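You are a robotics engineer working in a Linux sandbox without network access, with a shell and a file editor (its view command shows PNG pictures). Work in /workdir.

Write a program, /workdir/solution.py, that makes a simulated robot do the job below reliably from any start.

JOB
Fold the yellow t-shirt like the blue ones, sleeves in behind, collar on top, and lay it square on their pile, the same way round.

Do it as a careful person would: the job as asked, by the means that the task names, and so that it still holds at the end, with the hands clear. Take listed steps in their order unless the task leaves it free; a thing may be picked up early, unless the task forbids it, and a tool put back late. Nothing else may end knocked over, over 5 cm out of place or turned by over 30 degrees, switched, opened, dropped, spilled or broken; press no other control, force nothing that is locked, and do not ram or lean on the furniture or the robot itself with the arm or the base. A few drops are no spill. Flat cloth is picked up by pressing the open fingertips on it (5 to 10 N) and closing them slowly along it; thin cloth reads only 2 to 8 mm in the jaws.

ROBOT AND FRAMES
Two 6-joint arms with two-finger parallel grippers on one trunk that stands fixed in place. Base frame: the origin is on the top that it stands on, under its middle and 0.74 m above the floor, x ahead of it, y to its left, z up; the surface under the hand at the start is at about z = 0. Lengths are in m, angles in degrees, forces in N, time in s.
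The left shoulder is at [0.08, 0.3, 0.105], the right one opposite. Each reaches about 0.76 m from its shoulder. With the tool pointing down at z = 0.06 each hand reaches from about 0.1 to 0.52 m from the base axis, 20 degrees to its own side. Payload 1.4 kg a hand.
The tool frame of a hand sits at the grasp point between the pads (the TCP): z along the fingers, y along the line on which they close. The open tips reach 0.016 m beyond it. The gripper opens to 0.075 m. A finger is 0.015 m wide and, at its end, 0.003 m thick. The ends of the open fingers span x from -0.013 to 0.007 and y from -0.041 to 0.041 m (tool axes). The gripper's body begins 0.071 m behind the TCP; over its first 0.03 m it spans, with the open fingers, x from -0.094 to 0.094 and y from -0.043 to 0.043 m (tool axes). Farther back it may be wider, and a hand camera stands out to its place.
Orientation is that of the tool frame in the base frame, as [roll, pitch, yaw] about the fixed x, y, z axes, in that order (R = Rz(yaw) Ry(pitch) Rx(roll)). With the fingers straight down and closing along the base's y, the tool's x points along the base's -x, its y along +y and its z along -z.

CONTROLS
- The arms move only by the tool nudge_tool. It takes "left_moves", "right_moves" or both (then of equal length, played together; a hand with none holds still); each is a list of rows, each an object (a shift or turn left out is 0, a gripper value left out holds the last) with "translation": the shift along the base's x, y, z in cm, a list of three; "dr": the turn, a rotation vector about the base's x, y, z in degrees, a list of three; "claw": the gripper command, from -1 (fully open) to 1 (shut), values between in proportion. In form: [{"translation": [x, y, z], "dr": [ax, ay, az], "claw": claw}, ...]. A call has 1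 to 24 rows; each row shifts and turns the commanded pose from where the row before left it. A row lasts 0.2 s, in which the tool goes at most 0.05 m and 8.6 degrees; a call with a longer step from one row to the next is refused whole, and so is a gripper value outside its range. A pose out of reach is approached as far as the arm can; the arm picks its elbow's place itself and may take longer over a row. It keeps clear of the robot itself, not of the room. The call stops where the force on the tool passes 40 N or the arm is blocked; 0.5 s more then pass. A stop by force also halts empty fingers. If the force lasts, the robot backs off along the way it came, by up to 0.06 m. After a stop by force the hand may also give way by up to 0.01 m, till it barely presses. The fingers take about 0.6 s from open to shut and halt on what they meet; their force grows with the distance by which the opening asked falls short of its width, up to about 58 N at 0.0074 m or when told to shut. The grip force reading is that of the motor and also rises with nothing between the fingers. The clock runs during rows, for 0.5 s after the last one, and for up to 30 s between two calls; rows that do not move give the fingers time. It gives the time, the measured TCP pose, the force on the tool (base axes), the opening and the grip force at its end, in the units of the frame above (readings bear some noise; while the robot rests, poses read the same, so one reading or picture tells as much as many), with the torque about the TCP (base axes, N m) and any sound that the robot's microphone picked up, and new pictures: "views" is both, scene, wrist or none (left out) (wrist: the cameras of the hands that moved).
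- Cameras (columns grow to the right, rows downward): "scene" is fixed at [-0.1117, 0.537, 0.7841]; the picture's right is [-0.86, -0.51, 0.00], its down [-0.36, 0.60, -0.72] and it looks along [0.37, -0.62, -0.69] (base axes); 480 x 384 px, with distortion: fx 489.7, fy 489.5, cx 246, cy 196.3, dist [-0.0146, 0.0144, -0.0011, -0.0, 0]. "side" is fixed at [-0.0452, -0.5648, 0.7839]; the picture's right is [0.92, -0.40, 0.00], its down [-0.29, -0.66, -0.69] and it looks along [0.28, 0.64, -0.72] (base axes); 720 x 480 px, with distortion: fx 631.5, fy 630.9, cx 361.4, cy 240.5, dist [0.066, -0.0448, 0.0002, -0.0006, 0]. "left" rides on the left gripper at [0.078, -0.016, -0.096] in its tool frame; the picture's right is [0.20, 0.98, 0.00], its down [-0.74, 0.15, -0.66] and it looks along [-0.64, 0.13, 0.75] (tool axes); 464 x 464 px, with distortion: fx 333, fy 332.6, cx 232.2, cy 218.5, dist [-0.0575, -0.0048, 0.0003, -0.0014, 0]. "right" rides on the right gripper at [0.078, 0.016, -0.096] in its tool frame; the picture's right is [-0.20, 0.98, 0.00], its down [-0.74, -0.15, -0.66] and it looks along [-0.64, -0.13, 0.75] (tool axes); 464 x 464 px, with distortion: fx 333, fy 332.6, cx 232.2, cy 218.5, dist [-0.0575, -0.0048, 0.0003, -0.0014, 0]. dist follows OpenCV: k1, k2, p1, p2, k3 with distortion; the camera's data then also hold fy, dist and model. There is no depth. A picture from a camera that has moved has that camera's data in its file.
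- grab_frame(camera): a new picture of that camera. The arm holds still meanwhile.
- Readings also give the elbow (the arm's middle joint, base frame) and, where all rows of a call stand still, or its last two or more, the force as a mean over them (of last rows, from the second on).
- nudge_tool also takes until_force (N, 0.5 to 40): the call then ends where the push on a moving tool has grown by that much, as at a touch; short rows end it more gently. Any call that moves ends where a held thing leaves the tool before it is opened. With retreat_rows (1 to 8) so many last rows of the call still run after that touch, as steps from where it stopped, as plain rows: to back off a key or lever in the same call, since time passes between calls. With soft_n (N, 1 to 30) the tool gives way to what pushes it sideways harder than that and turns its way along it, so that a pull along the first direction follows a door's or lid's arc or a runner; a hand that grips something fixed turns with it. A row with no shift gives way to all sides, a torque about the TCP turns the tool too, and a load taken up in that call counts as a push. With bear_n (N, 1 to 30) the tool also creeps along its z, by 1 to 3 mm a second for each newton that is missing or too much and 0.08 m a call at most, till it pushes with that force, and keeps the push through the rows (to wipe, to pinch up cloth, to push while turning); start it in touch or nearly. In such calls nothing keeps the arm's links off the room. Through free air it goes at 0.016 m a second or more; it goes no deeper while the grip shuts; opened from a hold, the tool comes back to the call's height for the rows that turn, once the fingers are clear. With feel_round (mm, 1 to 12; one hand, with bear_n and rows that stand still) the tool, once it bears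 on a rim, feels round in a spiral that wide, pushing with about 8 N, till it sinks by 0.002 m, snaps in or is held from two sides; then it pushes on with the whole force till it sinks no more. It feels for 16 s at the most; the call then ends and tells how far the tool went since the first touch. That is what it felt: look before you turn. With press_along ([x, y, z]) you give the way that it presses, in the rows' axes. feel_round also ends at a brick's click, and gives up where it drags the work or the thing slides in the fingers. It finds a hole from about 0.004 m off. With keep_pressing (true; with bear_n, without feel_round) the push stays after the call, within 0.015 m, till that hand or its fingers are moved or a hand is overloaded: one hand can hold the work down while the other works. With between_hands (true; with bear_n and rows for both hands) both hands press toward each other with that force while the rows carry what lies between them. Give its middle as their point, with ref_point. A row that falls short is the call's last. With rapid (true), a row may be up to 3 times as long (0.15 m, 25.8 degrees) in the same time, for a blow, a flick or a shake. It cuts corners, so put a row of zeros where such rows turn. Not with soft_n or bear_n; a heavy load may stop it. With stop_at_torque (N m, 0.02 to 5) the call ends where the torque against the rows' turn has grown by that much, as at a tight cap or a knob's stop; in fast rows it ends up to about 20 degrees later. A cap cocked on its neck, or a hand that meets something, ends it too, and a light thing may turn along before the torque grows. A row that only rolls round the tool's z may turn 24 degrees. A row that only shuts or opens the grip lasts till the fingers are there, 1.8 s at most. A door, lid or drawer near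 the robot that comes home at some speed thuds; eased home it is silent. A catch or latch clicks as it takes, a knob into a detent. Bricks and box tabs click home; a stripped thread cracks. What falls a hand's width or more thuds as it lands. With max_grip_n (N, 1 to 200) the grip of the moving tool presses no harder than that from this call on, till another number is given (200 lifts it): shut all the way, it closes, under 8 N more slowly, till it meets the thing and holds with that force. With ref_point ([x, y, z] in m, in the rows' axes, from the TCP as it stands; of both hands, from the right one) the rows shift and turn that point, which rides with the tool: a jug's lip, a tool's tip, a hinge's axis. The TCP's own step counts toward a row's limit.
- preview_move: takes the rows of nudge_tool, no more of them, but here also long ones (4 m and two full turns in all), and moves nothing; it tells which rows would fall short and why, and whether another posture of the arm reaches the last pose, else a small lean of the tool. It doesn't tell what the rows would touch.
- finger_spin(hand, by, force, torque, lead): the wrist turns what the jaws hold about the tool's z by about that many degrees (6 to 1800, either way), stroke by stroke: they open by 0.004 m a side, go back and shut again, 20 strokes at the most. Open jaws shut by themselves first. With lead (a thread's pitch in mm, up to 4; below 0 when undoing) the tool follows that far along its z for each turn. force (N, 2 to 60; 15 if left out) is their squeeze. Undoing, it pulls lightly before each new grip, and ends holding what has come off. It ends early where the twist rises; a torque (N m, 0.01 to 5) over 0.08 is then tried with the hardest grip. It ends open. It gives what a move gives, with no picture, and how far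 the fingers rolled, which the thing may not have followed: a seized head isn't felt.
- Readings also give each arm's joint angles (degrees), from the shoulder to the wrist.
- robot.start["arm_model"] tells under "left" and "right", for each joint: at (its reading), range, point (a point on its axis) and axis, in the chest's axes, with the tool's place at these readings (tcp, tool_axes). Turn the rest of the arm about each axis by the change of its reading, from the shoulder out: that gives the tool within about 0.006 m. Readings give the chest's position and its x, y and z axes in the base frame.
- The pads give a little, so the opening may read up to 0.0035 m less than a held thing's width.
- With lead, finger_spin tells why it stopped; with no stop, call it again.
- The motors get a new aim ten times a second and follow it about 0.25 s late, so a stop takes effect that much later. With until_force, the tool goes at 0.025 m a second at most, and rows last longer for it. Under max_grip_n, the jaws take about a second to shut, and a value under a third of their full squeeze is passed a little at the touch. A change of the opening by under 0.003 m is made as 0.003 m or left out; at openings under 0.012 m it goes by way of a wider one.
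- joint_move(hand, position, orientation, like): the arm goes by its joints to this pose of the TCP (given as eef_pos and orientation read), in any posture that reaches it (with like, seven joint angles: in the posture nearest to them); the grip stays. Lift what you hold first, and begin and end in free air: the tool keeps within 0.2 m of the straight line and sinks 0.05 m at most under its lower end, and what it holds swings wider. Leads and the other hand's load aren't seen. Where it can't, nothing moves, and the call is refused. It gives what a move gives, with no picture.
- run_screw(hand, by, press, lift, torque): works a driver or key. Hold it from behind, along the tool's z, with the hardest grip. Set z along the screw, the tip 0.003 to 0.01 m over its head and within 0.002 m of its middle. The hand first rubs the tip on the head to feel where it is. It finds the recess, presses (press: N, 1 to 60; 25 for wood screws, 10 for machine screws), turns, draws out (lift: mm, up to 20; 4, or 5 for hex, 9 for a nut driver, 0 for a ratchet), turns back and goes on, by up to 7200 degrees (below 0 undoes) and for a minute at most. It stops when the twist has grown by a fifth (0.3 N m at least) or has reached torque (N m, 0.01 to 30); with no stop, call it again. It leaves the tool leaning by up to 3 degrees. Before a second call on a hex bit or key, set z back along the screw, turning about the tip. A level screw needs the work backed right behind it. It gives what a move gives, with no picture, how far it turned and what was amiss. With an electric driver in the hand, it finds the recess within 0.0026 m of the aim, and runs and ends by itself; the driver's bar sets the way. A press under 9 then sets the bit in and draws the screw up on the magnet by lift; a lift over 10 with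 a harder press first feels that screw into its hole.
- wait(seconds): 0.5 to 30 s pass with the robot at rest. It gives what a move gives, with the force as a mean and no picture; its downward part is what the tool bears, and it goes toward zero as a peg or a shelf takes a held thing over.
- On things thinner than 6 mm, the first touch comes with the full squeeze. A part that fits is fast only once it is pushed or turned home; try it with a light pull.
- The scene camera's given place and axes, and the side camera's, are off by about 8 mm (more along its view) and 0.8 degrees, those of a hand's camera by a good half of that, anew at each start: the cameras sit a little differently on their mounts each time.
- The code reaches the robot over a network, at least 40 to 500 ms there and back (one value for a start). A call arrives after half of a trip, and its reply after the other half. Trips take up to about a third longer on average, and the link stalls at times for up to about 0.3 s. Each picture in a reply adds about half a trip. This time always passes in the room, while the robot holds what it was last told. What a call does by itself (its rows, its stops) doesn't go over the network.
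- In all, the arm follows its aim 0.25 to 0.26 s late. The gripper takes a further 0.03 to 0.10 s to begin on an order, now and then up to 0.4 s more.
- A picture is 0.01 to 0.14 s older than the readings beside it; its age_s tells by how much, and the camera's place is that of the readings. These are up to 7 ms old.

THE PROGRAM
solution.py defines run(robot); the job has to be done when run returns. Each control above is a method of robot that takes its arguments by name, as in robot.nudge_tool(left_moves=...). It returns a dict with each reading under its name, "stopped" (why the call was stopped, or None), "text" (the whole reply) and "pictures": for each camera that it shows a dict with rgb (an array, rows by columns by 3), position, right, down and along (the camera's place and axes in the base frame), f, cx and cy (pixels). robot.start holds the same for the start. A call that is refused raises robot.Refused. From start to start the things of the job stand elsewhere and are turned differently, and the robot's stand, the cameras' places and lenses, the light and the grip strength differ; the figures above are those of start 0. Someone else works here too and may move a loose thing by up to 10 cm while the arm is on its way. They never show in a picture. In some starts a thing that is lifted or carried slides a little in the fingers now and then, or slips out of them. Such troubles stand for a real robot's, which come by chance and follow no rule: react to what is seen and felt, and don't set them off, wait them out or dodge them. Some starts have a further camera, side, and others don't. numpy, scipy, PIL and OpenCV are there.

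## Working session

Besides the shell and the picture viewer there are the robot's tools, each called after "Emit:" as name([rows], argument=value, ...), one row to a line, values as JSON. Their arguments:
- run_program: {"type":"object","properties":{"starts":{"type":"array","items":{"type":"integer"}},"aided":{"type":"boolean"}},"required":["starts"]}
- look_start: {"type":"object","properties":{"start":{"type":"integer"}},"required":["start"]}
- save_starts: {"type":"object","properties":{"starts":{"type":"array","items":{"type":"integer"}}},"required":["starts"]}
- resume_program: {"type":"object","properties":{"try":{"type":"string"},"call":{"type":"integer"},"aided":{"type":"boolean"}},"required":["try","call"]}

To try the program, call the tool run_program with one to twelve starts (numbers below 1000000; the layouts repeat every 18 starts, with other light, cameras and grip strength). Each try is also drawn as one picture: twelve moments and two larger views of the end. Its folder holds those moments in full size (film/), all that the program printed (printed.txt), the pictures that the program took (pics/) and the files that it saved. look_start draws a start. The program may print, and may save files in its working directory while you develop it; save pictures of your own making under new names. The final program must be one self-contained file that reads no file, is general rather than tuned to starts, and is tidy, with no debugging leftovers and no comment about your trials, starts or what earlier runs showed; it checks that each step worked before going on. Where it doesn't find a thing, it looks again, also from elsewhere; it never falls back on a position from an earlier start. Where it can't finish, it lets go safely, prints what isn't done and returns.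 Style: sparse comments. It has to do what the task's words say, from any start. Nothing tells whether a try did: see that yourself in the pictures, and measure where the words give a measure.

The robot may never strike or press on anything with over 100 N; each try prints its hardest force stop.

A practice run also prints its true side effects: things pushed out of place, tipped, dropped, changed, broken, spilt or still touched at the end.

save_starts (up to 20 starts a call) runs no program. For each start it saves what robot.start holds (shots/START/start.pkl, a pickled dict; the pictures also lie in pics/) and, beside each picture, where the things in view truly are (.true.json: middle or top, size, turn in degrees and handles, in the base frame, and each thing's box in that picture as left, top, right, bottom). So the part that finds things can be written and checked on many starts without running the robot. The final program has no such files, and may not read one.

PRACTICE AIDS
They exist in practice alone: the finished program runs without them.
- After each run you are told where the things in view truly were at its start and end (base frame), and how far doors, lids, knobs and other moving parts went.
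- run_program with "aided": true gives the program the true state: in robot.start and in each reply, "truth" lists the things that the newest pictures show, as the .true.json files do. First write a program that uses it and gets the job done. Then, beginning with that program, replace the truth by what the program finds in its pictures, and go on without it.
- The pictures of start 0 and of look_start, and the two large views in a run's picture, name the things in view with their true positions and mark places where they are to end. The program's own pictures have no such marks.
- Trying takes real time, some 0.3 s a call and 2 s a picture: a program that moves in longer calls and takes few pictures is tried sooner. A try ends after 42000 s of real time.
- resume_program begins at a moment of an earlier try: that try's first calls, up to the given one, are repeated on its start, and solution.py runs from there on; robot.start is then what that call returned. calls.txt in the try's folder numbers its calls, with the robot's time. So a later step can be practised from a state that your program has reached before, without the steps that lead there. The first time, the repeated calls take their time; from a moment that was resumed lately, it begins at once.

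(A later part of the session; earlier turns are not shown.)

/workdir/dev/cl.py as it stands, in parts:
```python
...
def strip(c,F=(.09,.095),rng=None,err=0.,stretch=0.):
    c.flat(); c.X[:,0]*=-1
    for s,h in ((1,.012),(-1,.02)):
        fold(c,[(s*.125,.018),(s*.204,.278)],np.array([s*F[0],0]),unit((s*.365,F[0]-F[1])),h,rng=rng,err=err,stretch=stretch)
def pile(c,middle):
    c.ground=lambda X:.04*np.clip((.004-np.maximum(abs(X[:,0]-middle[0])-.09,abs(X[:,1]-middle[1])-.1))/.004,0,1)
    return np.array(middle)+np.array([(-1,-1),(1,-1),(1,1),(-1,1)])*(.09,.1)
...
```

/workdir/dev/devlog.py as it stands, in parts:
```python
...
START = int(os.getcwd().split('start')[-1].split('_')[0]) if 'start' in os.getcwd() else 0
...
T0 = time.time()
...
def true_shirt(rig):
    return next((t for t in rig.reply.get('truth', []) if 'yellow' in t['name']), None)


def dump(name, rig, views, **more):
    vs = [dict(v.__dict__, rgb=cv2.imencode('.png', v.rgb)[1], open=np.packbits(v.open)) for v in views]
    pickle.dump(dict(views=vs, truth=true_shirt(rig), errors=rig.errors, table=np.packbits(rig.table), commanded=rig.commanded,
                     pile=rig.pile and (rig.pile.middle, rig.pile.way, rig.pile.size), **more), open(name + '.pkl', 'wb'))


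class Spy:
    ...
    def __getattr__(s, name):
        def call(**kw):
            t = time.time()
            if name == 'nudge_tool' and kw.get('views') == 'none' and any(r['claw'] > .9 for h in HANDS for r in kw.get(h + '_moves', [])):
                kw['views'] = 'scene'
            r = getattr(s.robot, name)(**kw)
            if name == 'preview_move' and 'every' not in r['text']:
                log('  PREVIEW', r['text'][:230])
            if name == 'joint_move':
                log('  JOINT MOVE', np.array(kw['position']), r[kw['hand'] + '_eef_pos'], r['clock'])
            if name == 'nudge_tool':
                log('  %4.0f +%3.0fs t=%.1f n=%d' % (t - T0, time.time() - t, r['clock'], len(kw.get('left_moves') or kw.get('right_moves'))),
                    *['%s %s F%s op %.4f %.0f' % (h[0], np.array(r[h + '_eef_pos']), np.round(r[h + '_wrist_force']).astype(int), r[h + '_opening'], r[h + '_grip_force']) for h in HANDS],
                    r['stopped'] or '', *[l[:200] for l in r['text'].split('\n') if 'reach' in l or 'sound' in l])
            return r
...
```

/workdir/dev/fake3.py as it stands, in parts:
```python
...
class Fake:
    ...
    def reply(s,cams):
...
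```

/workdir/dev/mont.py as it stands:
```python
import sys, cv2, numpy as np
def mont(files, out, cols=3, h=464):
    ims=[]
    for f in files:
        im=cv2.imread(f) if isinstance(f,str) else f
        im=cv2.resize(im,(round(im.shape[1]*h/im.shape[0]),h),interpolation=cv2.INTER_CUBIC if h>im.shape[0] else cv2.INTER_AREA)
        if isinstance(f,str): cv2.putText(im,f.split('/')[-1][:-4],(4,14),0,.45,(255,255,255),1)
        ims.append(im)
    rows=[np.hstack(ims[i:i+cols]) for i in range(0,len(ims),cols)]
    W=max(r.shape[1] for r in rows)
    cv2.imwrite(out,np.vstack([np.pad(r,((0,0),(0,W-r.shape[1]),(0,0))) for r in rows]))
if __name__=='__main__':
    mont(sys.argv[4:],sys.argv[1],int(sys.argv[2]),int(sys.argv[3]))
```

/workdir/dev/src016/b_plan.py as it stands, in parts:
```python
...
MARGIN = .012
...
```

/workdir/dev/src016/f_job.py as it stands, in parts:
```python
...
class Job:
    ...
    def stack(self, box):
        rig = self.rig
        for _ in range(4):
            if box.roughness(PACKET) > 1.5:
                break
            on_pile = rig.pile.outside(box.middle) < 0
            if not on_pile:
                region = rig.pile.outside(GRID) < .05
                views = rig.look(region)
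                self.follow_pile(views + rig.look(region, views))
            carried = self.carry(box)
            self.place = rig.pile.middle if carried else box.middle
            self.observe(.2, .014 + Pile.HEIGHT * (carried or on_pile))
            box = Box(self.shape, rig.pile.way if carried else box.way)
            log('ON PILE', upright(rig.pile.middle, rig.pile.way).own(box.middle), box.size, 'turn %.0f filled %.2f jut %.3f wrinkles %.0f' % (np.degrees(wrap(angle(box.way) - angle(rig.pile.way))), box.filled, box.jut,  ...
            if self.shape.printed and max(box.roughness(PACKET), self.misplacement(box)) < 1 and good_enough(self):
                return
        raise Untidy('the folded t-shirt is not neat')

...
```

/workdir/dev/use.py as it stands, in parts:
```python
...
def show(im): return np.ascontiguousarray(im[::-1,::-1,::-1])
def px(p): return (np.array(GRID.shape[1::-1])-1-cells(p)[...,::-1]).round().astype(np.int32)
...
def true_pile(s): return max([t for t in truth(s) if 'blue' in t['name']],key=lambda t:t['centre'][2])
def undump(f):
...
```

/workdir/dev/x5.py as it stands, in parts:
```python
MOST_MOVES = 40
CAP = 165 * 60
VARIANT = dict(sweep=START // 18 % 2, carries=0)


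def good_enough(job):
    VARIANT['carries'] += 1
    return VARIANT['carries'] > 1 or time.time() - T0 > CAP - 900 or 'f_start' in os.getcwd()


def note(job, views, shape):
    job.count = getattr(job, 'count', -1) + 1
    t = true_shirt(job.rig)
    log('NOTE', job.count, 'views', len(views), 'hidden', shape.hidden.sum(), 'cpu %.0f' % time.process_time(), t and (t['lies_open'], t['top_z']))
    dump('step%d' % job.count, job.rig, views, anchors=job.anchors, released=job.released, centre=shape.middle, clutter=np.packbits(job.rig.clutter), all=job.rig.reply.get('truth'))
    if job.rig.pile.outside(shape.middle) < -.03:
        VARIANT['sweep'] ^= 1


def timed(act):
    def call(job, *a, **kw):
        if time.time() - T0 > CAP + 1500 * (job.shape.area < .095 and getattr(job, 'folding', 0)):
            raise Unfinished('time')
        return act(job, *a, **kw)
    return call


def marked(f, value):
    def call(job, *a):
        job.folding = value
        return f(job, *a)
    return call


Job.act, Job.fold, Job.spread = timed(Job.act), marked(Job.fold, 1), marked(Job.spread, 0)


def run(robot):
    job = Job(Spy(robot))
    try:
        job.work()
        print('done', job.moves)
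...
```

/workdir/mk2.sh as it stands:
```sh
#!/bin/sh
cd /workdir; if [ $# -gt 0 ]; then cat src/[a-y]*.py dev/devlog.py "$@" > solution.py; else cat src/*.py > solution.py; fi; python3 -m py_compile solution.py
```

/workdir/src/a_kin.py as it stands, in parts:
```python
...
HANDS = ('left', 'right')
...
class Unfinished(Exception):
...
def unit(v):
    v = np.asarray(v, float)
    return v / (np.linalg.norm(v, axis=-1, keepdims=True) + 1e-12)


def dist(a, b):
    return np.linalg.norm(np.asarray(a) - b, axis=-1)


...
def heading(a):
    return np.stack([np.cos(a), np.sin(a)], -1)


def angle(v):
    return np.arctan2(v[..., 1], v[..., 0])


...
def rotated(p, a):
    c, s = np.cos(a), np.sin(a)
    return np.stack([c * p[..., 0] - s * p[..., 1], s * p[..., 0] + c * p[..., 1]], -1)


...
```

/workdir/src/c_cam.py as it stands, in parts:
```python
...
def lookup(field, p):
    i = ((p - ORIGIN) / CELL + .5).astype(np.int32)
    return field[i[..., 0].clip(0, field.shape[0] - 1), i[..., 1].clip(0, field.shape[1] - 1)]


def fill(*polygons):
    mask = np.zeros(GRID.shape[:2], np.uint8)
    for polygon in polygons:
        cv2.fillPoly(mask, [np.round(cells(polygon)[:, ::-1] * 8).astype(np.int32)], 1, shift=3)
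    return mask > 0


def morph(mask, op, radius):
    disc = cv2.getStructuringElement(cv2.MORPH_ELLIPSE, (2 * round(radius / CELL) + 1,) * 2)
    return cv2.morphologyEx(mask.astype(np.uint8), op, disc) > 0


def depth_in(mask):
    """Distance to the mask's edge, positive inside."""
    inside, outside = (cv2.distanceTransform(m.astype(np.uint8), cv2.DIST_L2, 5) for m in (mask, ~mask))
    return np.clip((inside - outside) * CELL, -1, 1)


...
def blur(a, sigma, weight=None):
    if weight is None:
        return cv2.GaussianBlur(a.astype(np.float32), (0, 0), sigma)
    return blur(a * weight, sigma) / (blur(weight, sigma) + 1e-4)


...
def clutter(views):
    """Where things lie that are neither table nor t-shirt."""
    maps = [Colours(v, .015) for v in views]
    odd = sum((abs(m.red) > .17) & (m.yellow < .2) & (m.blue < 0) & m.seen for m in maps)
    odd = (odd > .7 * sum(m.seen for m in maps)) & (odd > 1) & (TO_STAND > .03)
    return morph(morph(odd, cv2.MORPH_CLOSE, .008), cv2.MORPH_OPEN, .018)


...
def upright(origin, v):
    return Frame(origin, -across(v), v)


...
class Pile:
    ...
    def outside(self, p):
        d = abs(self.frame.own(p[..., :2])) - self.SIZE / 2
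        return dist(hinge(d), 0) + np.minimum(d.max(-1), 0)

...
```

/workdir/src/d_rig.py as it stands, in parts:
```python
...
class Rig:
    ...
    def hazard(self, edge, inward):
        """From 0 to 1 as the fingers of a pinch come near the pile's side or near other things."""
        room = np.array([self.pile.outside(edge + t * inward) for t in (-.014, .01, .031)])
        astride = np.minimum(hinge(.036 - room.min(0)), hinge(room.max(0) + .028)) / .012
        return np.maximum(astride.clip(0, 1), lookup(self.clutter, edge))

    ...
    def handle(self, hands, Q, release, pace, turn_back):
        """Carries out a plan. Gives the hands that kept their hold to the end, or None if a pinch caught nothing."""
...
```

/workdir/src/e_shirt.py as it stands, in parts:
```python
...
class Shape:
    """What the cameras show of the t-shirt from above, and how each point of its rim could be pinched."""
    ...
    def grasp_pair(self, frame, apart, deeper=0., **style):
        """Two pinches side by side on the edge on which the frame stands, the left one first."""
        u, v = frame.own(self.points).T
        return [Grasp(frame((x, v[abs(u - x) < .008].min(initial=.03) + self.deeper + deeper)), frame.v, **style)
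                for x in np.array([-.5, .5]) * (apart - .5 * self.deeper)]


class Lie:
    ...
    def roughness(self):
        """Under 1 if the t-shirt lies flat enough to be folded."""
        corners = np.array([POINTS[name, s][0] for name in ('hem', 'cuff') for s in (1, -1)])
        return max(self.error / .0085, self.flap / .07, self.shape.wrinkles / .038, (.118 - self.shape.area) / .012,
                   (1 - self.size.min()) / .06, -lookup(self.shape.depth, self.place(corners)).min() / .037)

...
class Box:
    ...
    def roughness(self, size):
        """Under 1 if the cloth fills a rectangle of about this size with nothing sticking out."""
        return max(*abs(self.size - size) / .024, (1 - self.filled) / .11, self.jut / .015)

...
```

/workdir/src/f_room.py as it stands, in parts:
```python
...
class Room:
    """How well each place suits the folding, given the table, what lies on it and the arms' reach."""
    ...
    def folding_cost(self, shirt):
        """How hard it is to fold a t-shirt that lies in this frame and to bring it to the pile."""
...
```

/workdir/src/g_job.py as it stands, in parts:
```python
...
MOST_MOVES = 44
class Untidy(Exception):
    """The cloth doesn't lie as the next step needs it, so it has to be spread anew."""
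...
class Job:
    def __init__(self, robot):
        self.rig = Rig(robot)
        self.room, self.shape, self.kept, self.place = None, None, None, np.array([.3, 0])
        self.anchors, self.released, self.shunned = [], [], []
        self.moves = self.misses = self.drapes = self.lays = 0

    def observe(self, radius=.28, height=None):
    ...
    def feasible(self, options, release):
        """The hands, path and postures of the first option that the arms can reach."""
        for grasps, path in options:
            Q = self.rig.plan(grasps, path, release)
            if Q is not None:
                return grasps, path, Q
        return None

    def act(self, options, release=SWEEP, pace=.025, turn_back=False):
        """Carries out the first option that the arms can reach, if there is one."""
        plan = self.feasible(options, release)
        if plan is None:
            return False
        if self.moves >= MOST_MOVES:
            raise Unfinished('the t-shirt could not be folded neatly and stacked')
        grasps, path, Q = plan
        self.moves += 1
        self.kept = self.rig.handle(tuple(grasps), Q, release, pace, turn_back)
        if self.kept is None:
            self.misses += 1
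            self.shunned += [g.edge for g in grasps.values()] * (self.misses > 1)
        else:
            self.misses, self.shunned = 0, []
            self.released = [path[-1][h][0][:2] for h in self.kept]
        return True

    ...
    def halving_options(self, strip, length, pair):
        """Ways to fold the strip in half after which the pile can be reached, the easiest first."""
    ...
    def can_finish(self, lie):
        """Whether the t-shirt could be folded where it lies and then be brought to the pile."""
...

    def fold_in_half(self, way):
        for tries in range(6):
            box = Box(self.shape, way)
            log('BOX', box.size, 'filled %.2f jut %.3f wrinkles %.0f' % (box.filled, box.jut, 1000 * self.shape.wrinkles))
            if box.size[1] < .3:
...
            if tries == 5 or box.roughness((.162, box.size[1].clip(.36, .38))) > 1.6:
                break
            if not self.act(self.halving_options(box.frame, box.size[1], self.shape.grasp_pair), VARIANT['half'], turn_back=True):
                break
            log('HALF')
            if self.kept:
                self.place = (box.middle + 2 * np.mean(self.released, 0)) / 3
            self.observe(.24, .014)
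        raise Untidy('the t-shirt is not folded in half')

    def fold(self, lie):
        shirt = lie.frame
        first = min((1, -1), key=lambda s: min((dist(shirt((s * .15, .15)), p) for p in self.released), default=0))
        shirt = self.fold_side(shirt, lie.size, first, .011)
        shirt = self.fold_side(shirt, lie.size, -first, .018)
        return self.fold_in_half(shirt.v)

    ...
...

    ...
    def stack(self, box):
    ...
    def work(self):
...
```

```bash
            stops += [(start + (end + .05 * pile.way - start) * t, high + (top + .045 - high) * t, 1) for t in (.33, .67, 1)]
        path = [{h: (at(m + rotated(p - middle, turn * t), z), rotated(packet.v, turn * t)) for h, p in zip(grasps, held)}
                for m, z, t in stops]
        return path + [{h: (at(p, top + .018), pile.way) for h, p in zip(grasps, ends)}]

    def carrying_options(self, grasps, packet, length, flip, slide=False):
        for cost, s in sorted(zip(self.room.carrying_costs(packet, flip), (1, -1))):
            shared = dict(zip(HANDS, grasps[::s]))
            if cost < 250:
                yield shared, self.carrying_path(shared, packet, length, flip, slide)

    def carry(self, box, on_pile, slide):
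        """Takes the folded cloth to the pile, turning it over if it lies face down."""
        rig, style = self.rig, dict(level=Pile.HEIGHT - .005 * min(self.misses, 2), creep=.012) if on_pile else {}
        if not on_pile:
            region = rig.pile.outside(GRID) < .05
            views = rig.look(region)
            self.follow_pile(views + rig.look(region, views))
        options = (option for apart in (np.clip(box.size[0] - .034, PAIR, .15), PAIR - .006)
                   for option in self.carrying_options(self.shape.grasp_pair(box.frame, apart, **style), box.frame,
                                                       box.size[1], not self.shape.printed, slide))
        log('SLIDE' if slide else 'CARRY', not self.shape.printed)
        if not self.act(options, VARIANT['carry'], .012 if slide else .025, turn_back=True):
            return None
        carried = self.kept == HANDS
        self.place = rig.pile.middle if carried else box.middle
        self.observe(.2, .014 + Pile.HEIGHT * (carried or on_pile))
        return Box(self.shape, rig.pile.way if carried else box.way)

    def misplacement(self, box):
        """Under 1 if the folded cloth lies square on the pile."""
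        pile = self.rig.pile
        turn = abs(wrap(angle(box.way) - angle(pile.way)))
        edges = abs(pile.frame.own(box.middle)) + abs(box.size * (1 + .5 * turn) - PACKET) / 2
        return max(edges.max() / .019, turn / .13)

    def stack(self, box):
        for tries in range(8):
            on_pile = self.rig.pile.outside(box.middle) < 0
            rough, off = box.roughness(PACKET - (0 if on_pile else .01, 0)), self.misplacement(box)
            log('PACKET', self.rig.pile.frame.own(box.middle), box.size, 'turn %.0f filled %.2f jut %.3f wrinkles %.0f' % (np.degrees(wrap(angle(box.way) - angle(self.rig.pile.way))), box.filled, box.jut, 1000 * self.shape.wrinkles), 'rough %.2f mis %.2f' % (rough, off), 'print', len(self.shape.print) and box.frame.own(self.shape.print.mean(0)))
            if box.shows_front() and max(rough, off) < 1 + .06 * hinge(tries - 2) and good_enough(self):
                return
            if tries == 7 or rough > (1.4 if tries < 4 else 1.2) or self.shape.printed and not box.shows_front():
                break
            box = self.carry(box, on_pile, self.shape.printed and off < 3 and (rough < 1 or off > 1))
            if box is None:
                break
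        raise Untidy('the folded t-shirt does not lie neatly on the pile')

    def work(self):
        shape = Shape(self.rig, self.rig.survey())
        self.room, self.place = Room(self.rig), shape.middle if shape.area else self.place
        self.observe(.2)
        while True:
            try:
                return self.stack(self.fold(self.spread()))
            except Untidy as why:
                log('UNTIDY', why)
                self.moves += 1
                if self.moves > MOST_MOVES - 8:
                    raise Unfinished(why)
                self.released, self.drapes = [], 0
                self.observe(.22)
E
python3 - <<'E'
s=open('/workdir/src/g_job.py').read()
s=s.replace("""        for tries in range(6):
            box = Box(self.shape, way)
""","""        for tries in range(6):
            box = Box(self.shape, way)
""").replace("return Box(self.shape, (box.middle - middle) if tries and False else self.collar_way(box, way))","return Box(self.shape, -way) if self.shape.printed else box")
open('/workdir/src/g_job.py','w').write(s)
s=open('/workdir/src/e_shirt.py').read()
s+='''
    def shows_front(self):
        """Whether the print lies on top, in the middle and below the collar."""
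        if len(self.shape.print) < 12:
            return False
        u, v = self.frame.own(self.shape.print.mean(0))
        return abs(u) < .03 and v < .1
'''
open('/workdir/src/e_shirt.py','w').write(s)
s=open('/workdir/src/c_cam.py').read()
s+='''
    def apart(self, other):
        return dist(self.middle, other.middle) + .1 * dist(self.way, other.way)
'''
open('/workdir/src/c_cam.py','w').write(s)
E
tail -30 src/e_shirt.py
```

```text
        off, held = dist(grasp.edge, place), own + BITE * inward
        if off > .06 or exposure(own + .015 * inward, self.normal, self.offset) < .01:
            return None
        slip = rotated(grasp.held - self.place(held), -self.turn)
        if (held - CENTRE) @ self.normal > self.offset:
            slip = mirrored(slip, 0, self.normal)
        slip = slip - inward * min(slip @ inward, 0)
        return grasp, held + (.9 if self.unfolded else .5) * slip, (300 if self.unfolded else 100) * hinge(off - .015)


class Box:
    """The rectangle that folded cloth fills, with a frame on the middle of the edge opposite the collar."""

    def __init__(self, shape, way):
        self.shape = shape
        self.middle, self.way, self.size = fit_box(shape.points, way)
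        self.frame = upright(self.middle - self.way * self.size[1] / 2, self.way)
        self.filled = shape.area / self.size.prod()
        self.jut = (abs(upright(self.middle, self.way).own(shape.rim)) - self.size / 2).max()

    def roughness(self, size):
        """Under 1 if the cloth fills a rectangle of about this size with nothing sticking out."""
        return max(*abs(self.size - size) / .024, (1 - self.filled) / .11, self.jut / .015)

    def shows_front(self):
        """Whether the print lies on top, in the middle and below the collar."""
        if len(self.shape.print) < 12:
            return False
        u, v = self.frame.own(self.shape.print.mean(0))
        return abs(u) < .03 and v < .1
```

```bash
cd /workdir; python3 - <<'E'
s=open('src/g_job.py').read()
a=s.index("    def fold_in_half("); b=s.index("    def fold(self, lie)")
s=s[:a]+'''    def fold_in_half(self, way):
        for _ in range(5):
            box = Box(self.shape, way)
            log('BOX', box.size, 'filled %.2f jut %.3f wrinkles %.0f' % (box.filled, box.jut, 1000 * self.shape.wrinkles))
            options = self.halving_options(box.frame, box.size[1], self.shape.grasp_pair)
            if box.roughness((.162, box.size[1].clip(.36, .38))) > 1.6 or not self.act(options, VARIANT['half'], turn_back=True):
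                break
            log('HALF')
            collar = self.grasps['left'].inward
            if self.kept:
                self.place = np.mean(self.released, 0) - .06 * collar
            self.observe(.24, .014)
            packet = Box(self.shape, collar)
            if packet.size[1] < .3:
                return packet
        raise Untidy('the t-shirt is not folded in half')

'''+s[b:]
s=s.replace("""        grasps, path, Q = plan
        self.moves += 1
        self.kept = self.rig.handle(tuple(grasps), Q, release, pace, turn_back)
        if self.kept is None:
            self.misses += 1
            self.shunned += [g.edge for g in grasps.values()] * (self.misses > 1)""","""        self.grasps, path, Q = plan
        self.moves += 1
        self.kept = self.rig.handle(tuple(self.grasps), Q, release, pace, turn_back)
        if self.kept is None:
            self.misses += 1
            self.shunned += [g.edge for g in self.grasps.values()] * (self.misses > 1)""")
s=s.replace("self.room, self.shape, self.kept, self.place = None, None, None, np.array([.3, 0])","self.room = self.shape = self.grasps = self.kept = None\n        self.place = np.array([.3, 0])")
open('src/g_job.py','w').write(s)

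s=open('dev/devlog.py').read()
s=s.replace("(rig.pile.middle, rig.pile.way, rig.pile.size)","(rig.pile.middle, rig.pile.way)")
s=s.replace("""any(r['claw'] > .9 for h in HANDS for r in kw.get(h + '_moves', [])):
                kw['views'] = 'scene'""","""any(r['claw'] > -.5 for h in HANDS for r in kw.get(h + '_moves', [])[-1:]) and 'f_start' not in os.getcwd():
                kw['views'] = 'both'""")
open('dev/devlog.py','w').write(s)
open('dev/x6.py','w').write('''

CAP = 165 * 60
VARIANT = dict(carry=(WITHDRAW, SHORT_SWEEP)[START // 18 % 2], half=(WITHDRAW, SHORT_SWEEP)[START // 18 % 2])


def good_enough(job):
    return True


def note(job, views, shape):
    job.count = getattr(job, 'count', -1) + 1
    t = true_shirt(job.rig)
    log('NOTE', job.count, 'views', len(views), 'hidden', shape.hidden.sum(), 'cpu %.0f' % time.process_time(), t and (t['lies_open'], t['top_z']))
    dump('step%d' % job.count, job.rig, views, anchors=job.anchors, released=job.released, centre=shape.middle, clutter=np.packbits(job.rig.clutter), all=job.rig.reply.get('truth'),
         grasps=job.grasps and {h: (g.edge, g.inward) for h, g in job.grasps.items()})


def timed(act):
    def call(job, *a, **kw):
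        if time.time() - T0 > CAP + 1800 * getattr(job, 'folding', 0):
            raise Unfinished('time')
        return act(job, *a, **kw)
    return call


def marked(f, value):
    def call(job, *a):
        job.folding = value
        return f(job, *a)
    return call


Job.act, Job.fold_in_half, Job.spread = timed(Job.act), marked(Job.fold_in_half, 1), marked(Job.spread, 0)


def run(robot):
    job = Job(Spy(robot))
    try:
        job.work()
        print('done', job.moves)
    except Unfinished as why:
        print(why)
    except Exception:
        import traceback
        log(traceback.format_exc())
        print(traceback.format_exc()[-300:])
''')

open('dev/c55.py','w').write('''"""Plan-only test of the best sites of layouts."""
exec(open('/workdir/dev/use.py').read())
LINES=[]
log=lambda *a:LINES.append(' '.join(map(str,a)))
VARIANT=dict(carry=WITHDRAW,half=WITHDRAW); MOST_MOVES=1e9
def rig_of(L):
    f=glob.glob(f'/workdir/runs/01[23]_start{L}/*.pkl'); rig,V,d=undump(f[0]); rig.clutter=morph(clutter(V),cv2.MORPH_DILATE,.03)
    p=true_pile(L); P=rig.pile; P.middle=np.array(p['centre'][:2]); P.way=heading(np.radians(p['yaw']+90)); P.frame=upright(P.middle,P.way)
    rig.errors={h:np.zeros(15) for h in HANDS}; rig.commanded=np.array([0,-12,76,80,90,75.]*2); rig.margin=MARGIN
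    rig.handle=lambda hands,Q,*a,**k:(setattr(rig,'Q',Q),hands)[1]
    return rig
def fakeshape(rig,poly):
    s=Shape.__new__(Shape); s.mask=fill(np.array(poly)); s.points=GRID[s.mask]; s.area=len(s.points)*CELL**2; s.rim=rim(s.mask); s.deeper=0; s.printed=False; s.depth=depth_in(s.mask)
    soft=blur(s.mask,10); s.inward=unit(lookup(np.stack(np.gradient(soft),-1),s.rim)); s.risk=.1*rig.hazard(s.rim,s.inward)
    return s
def job_of(L):
    job=Job.__new__(Job); job.rig=rig_of(L); job.moves=job.misses=job.lays=0; job.shunned=[]; job.released=[]; job.room=Room(job.rig); return job
def brief():
    out=[]
    for l in LINES:
        if l.startswith('plan'):
            f=np.array(l.split('faults')[1].split('at')[0].strip(' []').split(),float); out.append(l.split('cost')[1].split()[0]+('' if f.max()<1 else '!%s%.1f'%('pmstljc'[f.argmax()],f.max())))
        elif l.startswith('HALVING'): out.append('|'+l[8]+''.join(l.split()[2:3])+'/'+l.split()[-1])
    LINES.clear(); return ' '.join(out)
class L_: pass
if __name__=='__main__':
  ims=[]
  for L in map(int,sys.argv[1:]):
    t=time.time(); job=job_of(L); rig,room=job.rig,job.room; print('L',L,[l for l in LINES if 'LANDING' in l][-1][8:].replace('np.float64',''),'%.0fs'%(time.time()-t)); LINES.clear()
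    im=np.full((*GRID.shape[:2],3),40,np.uint8); im[rig.table]=(70,95,130); im[TO_STAND<0]=0; im[rig.clutter]=(0,120,0); im[rig.pile.outside(GRID)<0]=(160,110,70); im=show(im[...,::-1]); P=rig.pile
    cv2.arrowedLine(im,tuple(px(P.middle).tolist()),tuple(px(P.middle+.08*P.way).tolist()),(255,255,255),3)
    c=room.costs.copy(); rng=np.random.default_rng(L)
    for k in range(2):
        i=c.argmin(); F0=room.sites[i]; cv2.polylines(im,[px(np.array([F0(p) for p in OUTLINE]))],True,[(0,220,255),(255,255,255)][k],3-2*k)
        for n in range(3 if k==0 else 1):
            v=rotated(F0.v,rng.normal()*.12*(n>0)); F=upright(F0(CENTRE)+rng.normal(size=2)*.015*(n>0)-CENTRE[1]*v,v)
            lie=L_(); lie.frame=F; lie.size=np.ones(2); job.shape=fakeshape(rig,[F(p) for p in OUTLINE]); t=time.time(); ok=job.can_finish(lie)
            print('  ',k,F(CENTRE),'%4.0f'%np.degrees(angle(F.v)),'%.0f/%.0f'%(c[i],room.folding_cost(F)),'ok' if ok else 'FAIL',brief(),'%.0fs'%(time.time()-t),flush=True)
        c[dist(room.sites.origin,F0.origin)+.2*dist(room.sites.v,F0.v)<.2]=999
    out=[]
    for slide in (True,False):
        F=upright(P.frame((.01,-.1)),rotated(P.way,.15)); s=fakeshape(rig,[F(p) for p in ((-.085,0),(.085,0),(.085,.19),(-.085,.19))])
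        out.append(str(bool(job.feasible(job.carrying_options(s.grasp_pair(F,.136,level=.04,creep=.012),F,.19,False,slide),WITHDRAW)))+' '+brief())
    print('   again',out)
    im=im[20:400,60:560].copy(); cv2.putText(im,str(L),(5,40),0,1.4,(255,255,255),2); cv2.imwrite('/tmp/site%d.png'%L,cv2.resize(im,(300,228),interpolation=cv2.INTER_AREA))
''')
E
export OMP_NUM_THREADS=1 OPENBLAS_NUM_THREADS=1; (python3 dev/c55.py 0 1 2 3 4 5 6 7 8 > /tmp/a.txt 2>&1 &  python3 dev/c55.py 9 10 11 12 13 14 15 16 17 > /tmp/b.txt 2>&1; wait); cat /tmp/a.txt /tmp/b.txt | sed -E 's/([0-9]\.[0-9])[0-9]{4,}/\1/g'
```

```text
L 0 {1: (20.5), -1: (24.1)} 17s
   0 [ 0.245 -0.12 ]  120 106/86 ok 4 49 |c0.1/36 153 151!c2.0 |c0.15/40 148 149!c1.0 |c0.05/59 206 104 16s
   0 [ 0.237 -0.115]  121 106/87 ok 4 59 |c0.1/37 139 125 7s
   0 [ 0.259 -0.131]  129 106/168 FAIL  0s
   1 [ 0.35 -0.06]   60 107/101 FAIL 683!l1.1 0s
   again ['True 16', 'True 127']
L 1 {1: (39.9), -1: (36.5)} 3s
   0 [0.35 0.18]   60 14/9 ok 25 6 |h0.2/7 239 56 4s
   0 [0.364 0.187]   51 14/11 ok 64 12 |h0.2/8 240 58 5s
   0 [0.359 0.185]   56 14/9 FAIL 51!j1.2 0s
   1 [ 0.35  -0.225]  -60 35/21 ok 10 25 |h0.2/17 347 65 5s
   again ['True 298', 'True 582']
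L 2 {1: (26.0), -1: (26.0)} 3s
   0 [ 0.29 -0.21]  -60 56/35 ok 12 8 |h0.2/16 210 119 6s
   0 [ 0.317 -0.193]  -77 56/156 FAIL  0s
   0 [ 0.302 -0.206]  -62 56/55 ok 10 9 |h0.2/17 207 87 6s
   1 [0.29 0.21]   60 62/42 ok 9 12 |h0.2/9 186 106!c3.3 |h0.15/10 210 87 11s
   again ['True 195!j1.2 257', 'True 350']
L 3 {1: (52.0), -1: (19.5)} 3s
   0 [ 0.305 -0.195]  -60 51/29 ok 9 11 |h0.2/11 118 77 5s
   0 [ 0.298 -0.198]  -64 51/49 FAIL 35 0s
   0 [ 0.302 -0.208]  -74 51/148 FAIL  0s
   1 [0.35  0.165]   45 54/43 FAIL  0s
   again ['True 196', 'True 259']
L 4 {1: (33.0), -1: (22.4)} 3s
   0 [0.335 0.165]   45 29/16 FAIL 39!j1.1 0s
   0 [0.31  0.165]   50 29/19 ok 17 10 |h0.1/15 246 67 5s
   0 [0.337 0.141]   41 29/53 ok 20 12 |h0.1/18 218 62 4s
   1 [0.29  0.105] -120 69/59 FAIL 64!c4.8 0s
   again ['True 82', 'True 387']
L 5 {1: (44.1), -1: (23.5)} 2s
   0 [0.335 0.135]   45 16/10 FAIL 51!j1.2 0s
   0 [0.352 0.137]   48 16/15 ok 58 7 |h0.15/6 141 55 4s
   0 [0.323 0.146]   41 16/12 ok 26 14 |h0.05/11 151 60 4s
   1 [ 0.365 -0.105]  -45 50/39 FAIL 6 130!j1.0 1s
   again ['True 114', 'True 223']
L 6 {1: (48.2), -1: (21.2)} 3s
   0 [0.335 0.09 ]   30 16/9 ok 63 43 |h0.05/6 129 48 4s
   0 [0.35 0.11]   29 16/12 ok 58 75 |h0.05/8 130 52 4s
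   0 [0.357 0.094]   34 16/21 ok 95 6 |h0.05/9 132 55 4s
   1 [0.35 0.21]   60 20/13 ok 24 9 |h0.2/7 129 62 4s
   again ['True 30', 'True 126']
L 7 {1: (24.1), -1: (44.2)} 3s
   0 [ 0.32 -0.09]  120 43/38 ok 4 14 |c0.15/17 154 80 5s
   0 [ 0.313 -0.105]  114 43/38 ok 5 12 |c0.15/16 188 89 5s
   0 [ 0.34  -0.097]  120 43/35 ok 5 13 |c0.15/14 157 70 5s
   1 [ 0.41  -0.165]  -30 52/40 ok 6 148 |h0.15/31 330!c1.4 2013!c8.6 |h0.1/45 327!c2.1 1264!c2.4 |h0.05/57 334 72 14s
   again ['True 26', 'True 181']
L 8 {1: (33.0), -1: (26.7)} 3s
   0 [0.305 0.21 ]   60 39/17 ok 10 10 |h0.2/7 170 85!c2.1 |h0.15/9 179 72 9s
   0 [0.27  0.207]   58 39/78 ok 6 44 |h0.15/35 176 168!s1.2 |h0.05/36 268 84 8s
   0 [0.318 0.224]   53 39/48 ok 9 30 |h0.15/23 204 81 4s
   1 [ 0.305 -0.12 ]  -45 55/48 ok 9 26 |h0.05/15 189 57 3s
   again ['False 492!l1.1 444!c1.6', 'False 717!l1.1 659!c1.6']
L 9 {1: (61.9), -1: (21.1)} 16s
   0 [0.32 0.21]   60 19/10 ok 15 9 |h0.2/8 105 69 5s
   0 [0.337 0.203]   65 19/11 ok 16 7 |h0.2/8 107 66 4s
   0 [0.324 0.204]   63 19/10 ok 15 8 |h0.2/7 105 65 4s
   1 [0.29  0.165] -105 42/26 ok 25 6 |c0.2/20 210 87 5s
   again ['True 41', 'True 109']
L 10 {1: (46.2), -1: (42.7)} 2s
   0 [ 0.35  -0.195]  -60 18/14 ok 7 24 |h0.2/12 209 60 4s
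   0 [ 0.346 -0.193]  -58 18/13 ok 8 23 |h0.2/12 208 60 4s
   0 [ 0.363 -0.188]  -54 18/13 ok 11 38 |h0.2/12 207 60 5s
   1 [ 0.335 -0.15 ]  105 31/21 ok 10 9 |c0.2/20 303 89 5s
   again ['False 4058!c4.3 892!l1.4', 'False 4250!c4.5 1071!l1.4']
L 11 {1: (38.3), -1: (19.8)} 3s
   0 [0.32 0.15]   45 30/18 ok 24 11 |h0.05/15 226 67 5s
   0 [0.316 0.142]   41 30/20 FAIL 42 139!c1.4 1s
   0 [0.319 0.161]   49 30/27 ok 22 9 |h0.1/12 244 76 5s
   1 [0.335 0.27 ]   75 59/43 ok 16 10 |h0.2/24 221 96 6s
   again ['True 66', 'True 331']
L 12 {1: (26.6), -1: (26.4)} 3s
   0 [ 0.32  -0.135]  -45 44/29 FAIL 9 38!j1.1 1s
   0 [ 0.344 -0.153]  -40 44/43 FAIL 18 0s
   0 [ 0.3   -0.137]  -49 44/37 ok 8 17 |h0.05/17 180 65 4s
   1 [ 0.26  -0.105]  120 61/47 ok 4 55 |c0.15/15 209!c1.0 91 6s
   again ['False 324!c2.0 473!l1.1', 'False 561!c1.3 599!l1.1']
L 13 {1: (20.7), -1: (136.3)} 3s
   0 [ 0.32 -0.15] -120 30/19 ok 7 48 |h0/7 163 57 4s
   0 [ 0.34  -0.144] -120 30/33 ok 6 72 |h0/9 165 63 4s
   0 [ 0.32  -0.158] -107 30/66 FAIL 207!c1.6 1s
   1 [ 0.305 -0.21 ]  -60 39/18 ok 10 9 |h0.2/15 225 83!c1.9 |h0.2/51 225 130!c2.4 |h0.15/54 275 68 13s
   again ['True 20', 'True 111']
L 14 {1: (34.9), -1: (962.8)} 3s
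   0 [0.305 0.15 ]  120 39/26 ok 35 8 |h0.05/9 212 52 4s
   0 [0.3   0.169]  100 39/148 FAIL  0s
   0 [0.313 0.165]  120 39/39 ok 57 8 |h0.05/14 207 54 4s
   1 [0.29 0.03] -135 39/31 ok 27 16 |c0.1/12 233 59 5s
   again ['False 315!l1.1 7184!c5.4', 'False 513!l1.1 14844!c5.2']
L 15 {1: (24.2), -1: (49.6)} 3s
   0 [ 0.32 -0.09]  120 44/38 ok 4 14 |c0.15/17 154 87 6s
   0 [ 0.328 -0.078]  116 44/40 ok 5 7 |c0.15/15 189 120 5s
   0 [ 0.335 -0.099]  110 44/56 ok 6 6 |c0.15/30 203 90 5s
   1 [0.23 0.09]  105 50/35 ok 8 11 |h0.05/8 193 51 5s
   again ['True 22', 'True 195']
L 16 {1: (27.5), -1: (51.7)} 2s
   0 [ 0.305 -0.135] -120 29/17 ok 9 36 |h0/11 279 54 4s
   0 [ 0.332 -0.141] -113 29/31 ok 7 33 |h0/18 280 67 4s
   0 [ 0.3   -0.156] -116 29/28 ok 10 28 |h0.05/13 276 50 5s
   1 [ 0.32 -0.15]  105 30/18 ok 7 9 |c0.2/16 213 93 5s
   again ['False 359!l1.1 2761!c2.5', 'False 524!l1.1 3037!c2.5']
L 17 {1: (27.2), -1: (39.1)} 2s
   0 [ 0.35  -0.135]  -45 28/20 ok 8 54 |h0.1/18 264 57 3s
   0 [ 0.322 -0.135]  -54 28/26 ok 6 20 |h0.1/18 238 60 4s
   0 [ 0.337 -0.138]  -51 28/22 ok 6 29 |h0.1/18 310 60 4s
   1 [ 0.29  -0.165]  105 43/27 ok 13 25 |c0.2/15 233 91 5s
   again ['False 365!l1.0 1592!l1.6', 'False 507!l1.0 1862!l1.6']
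```

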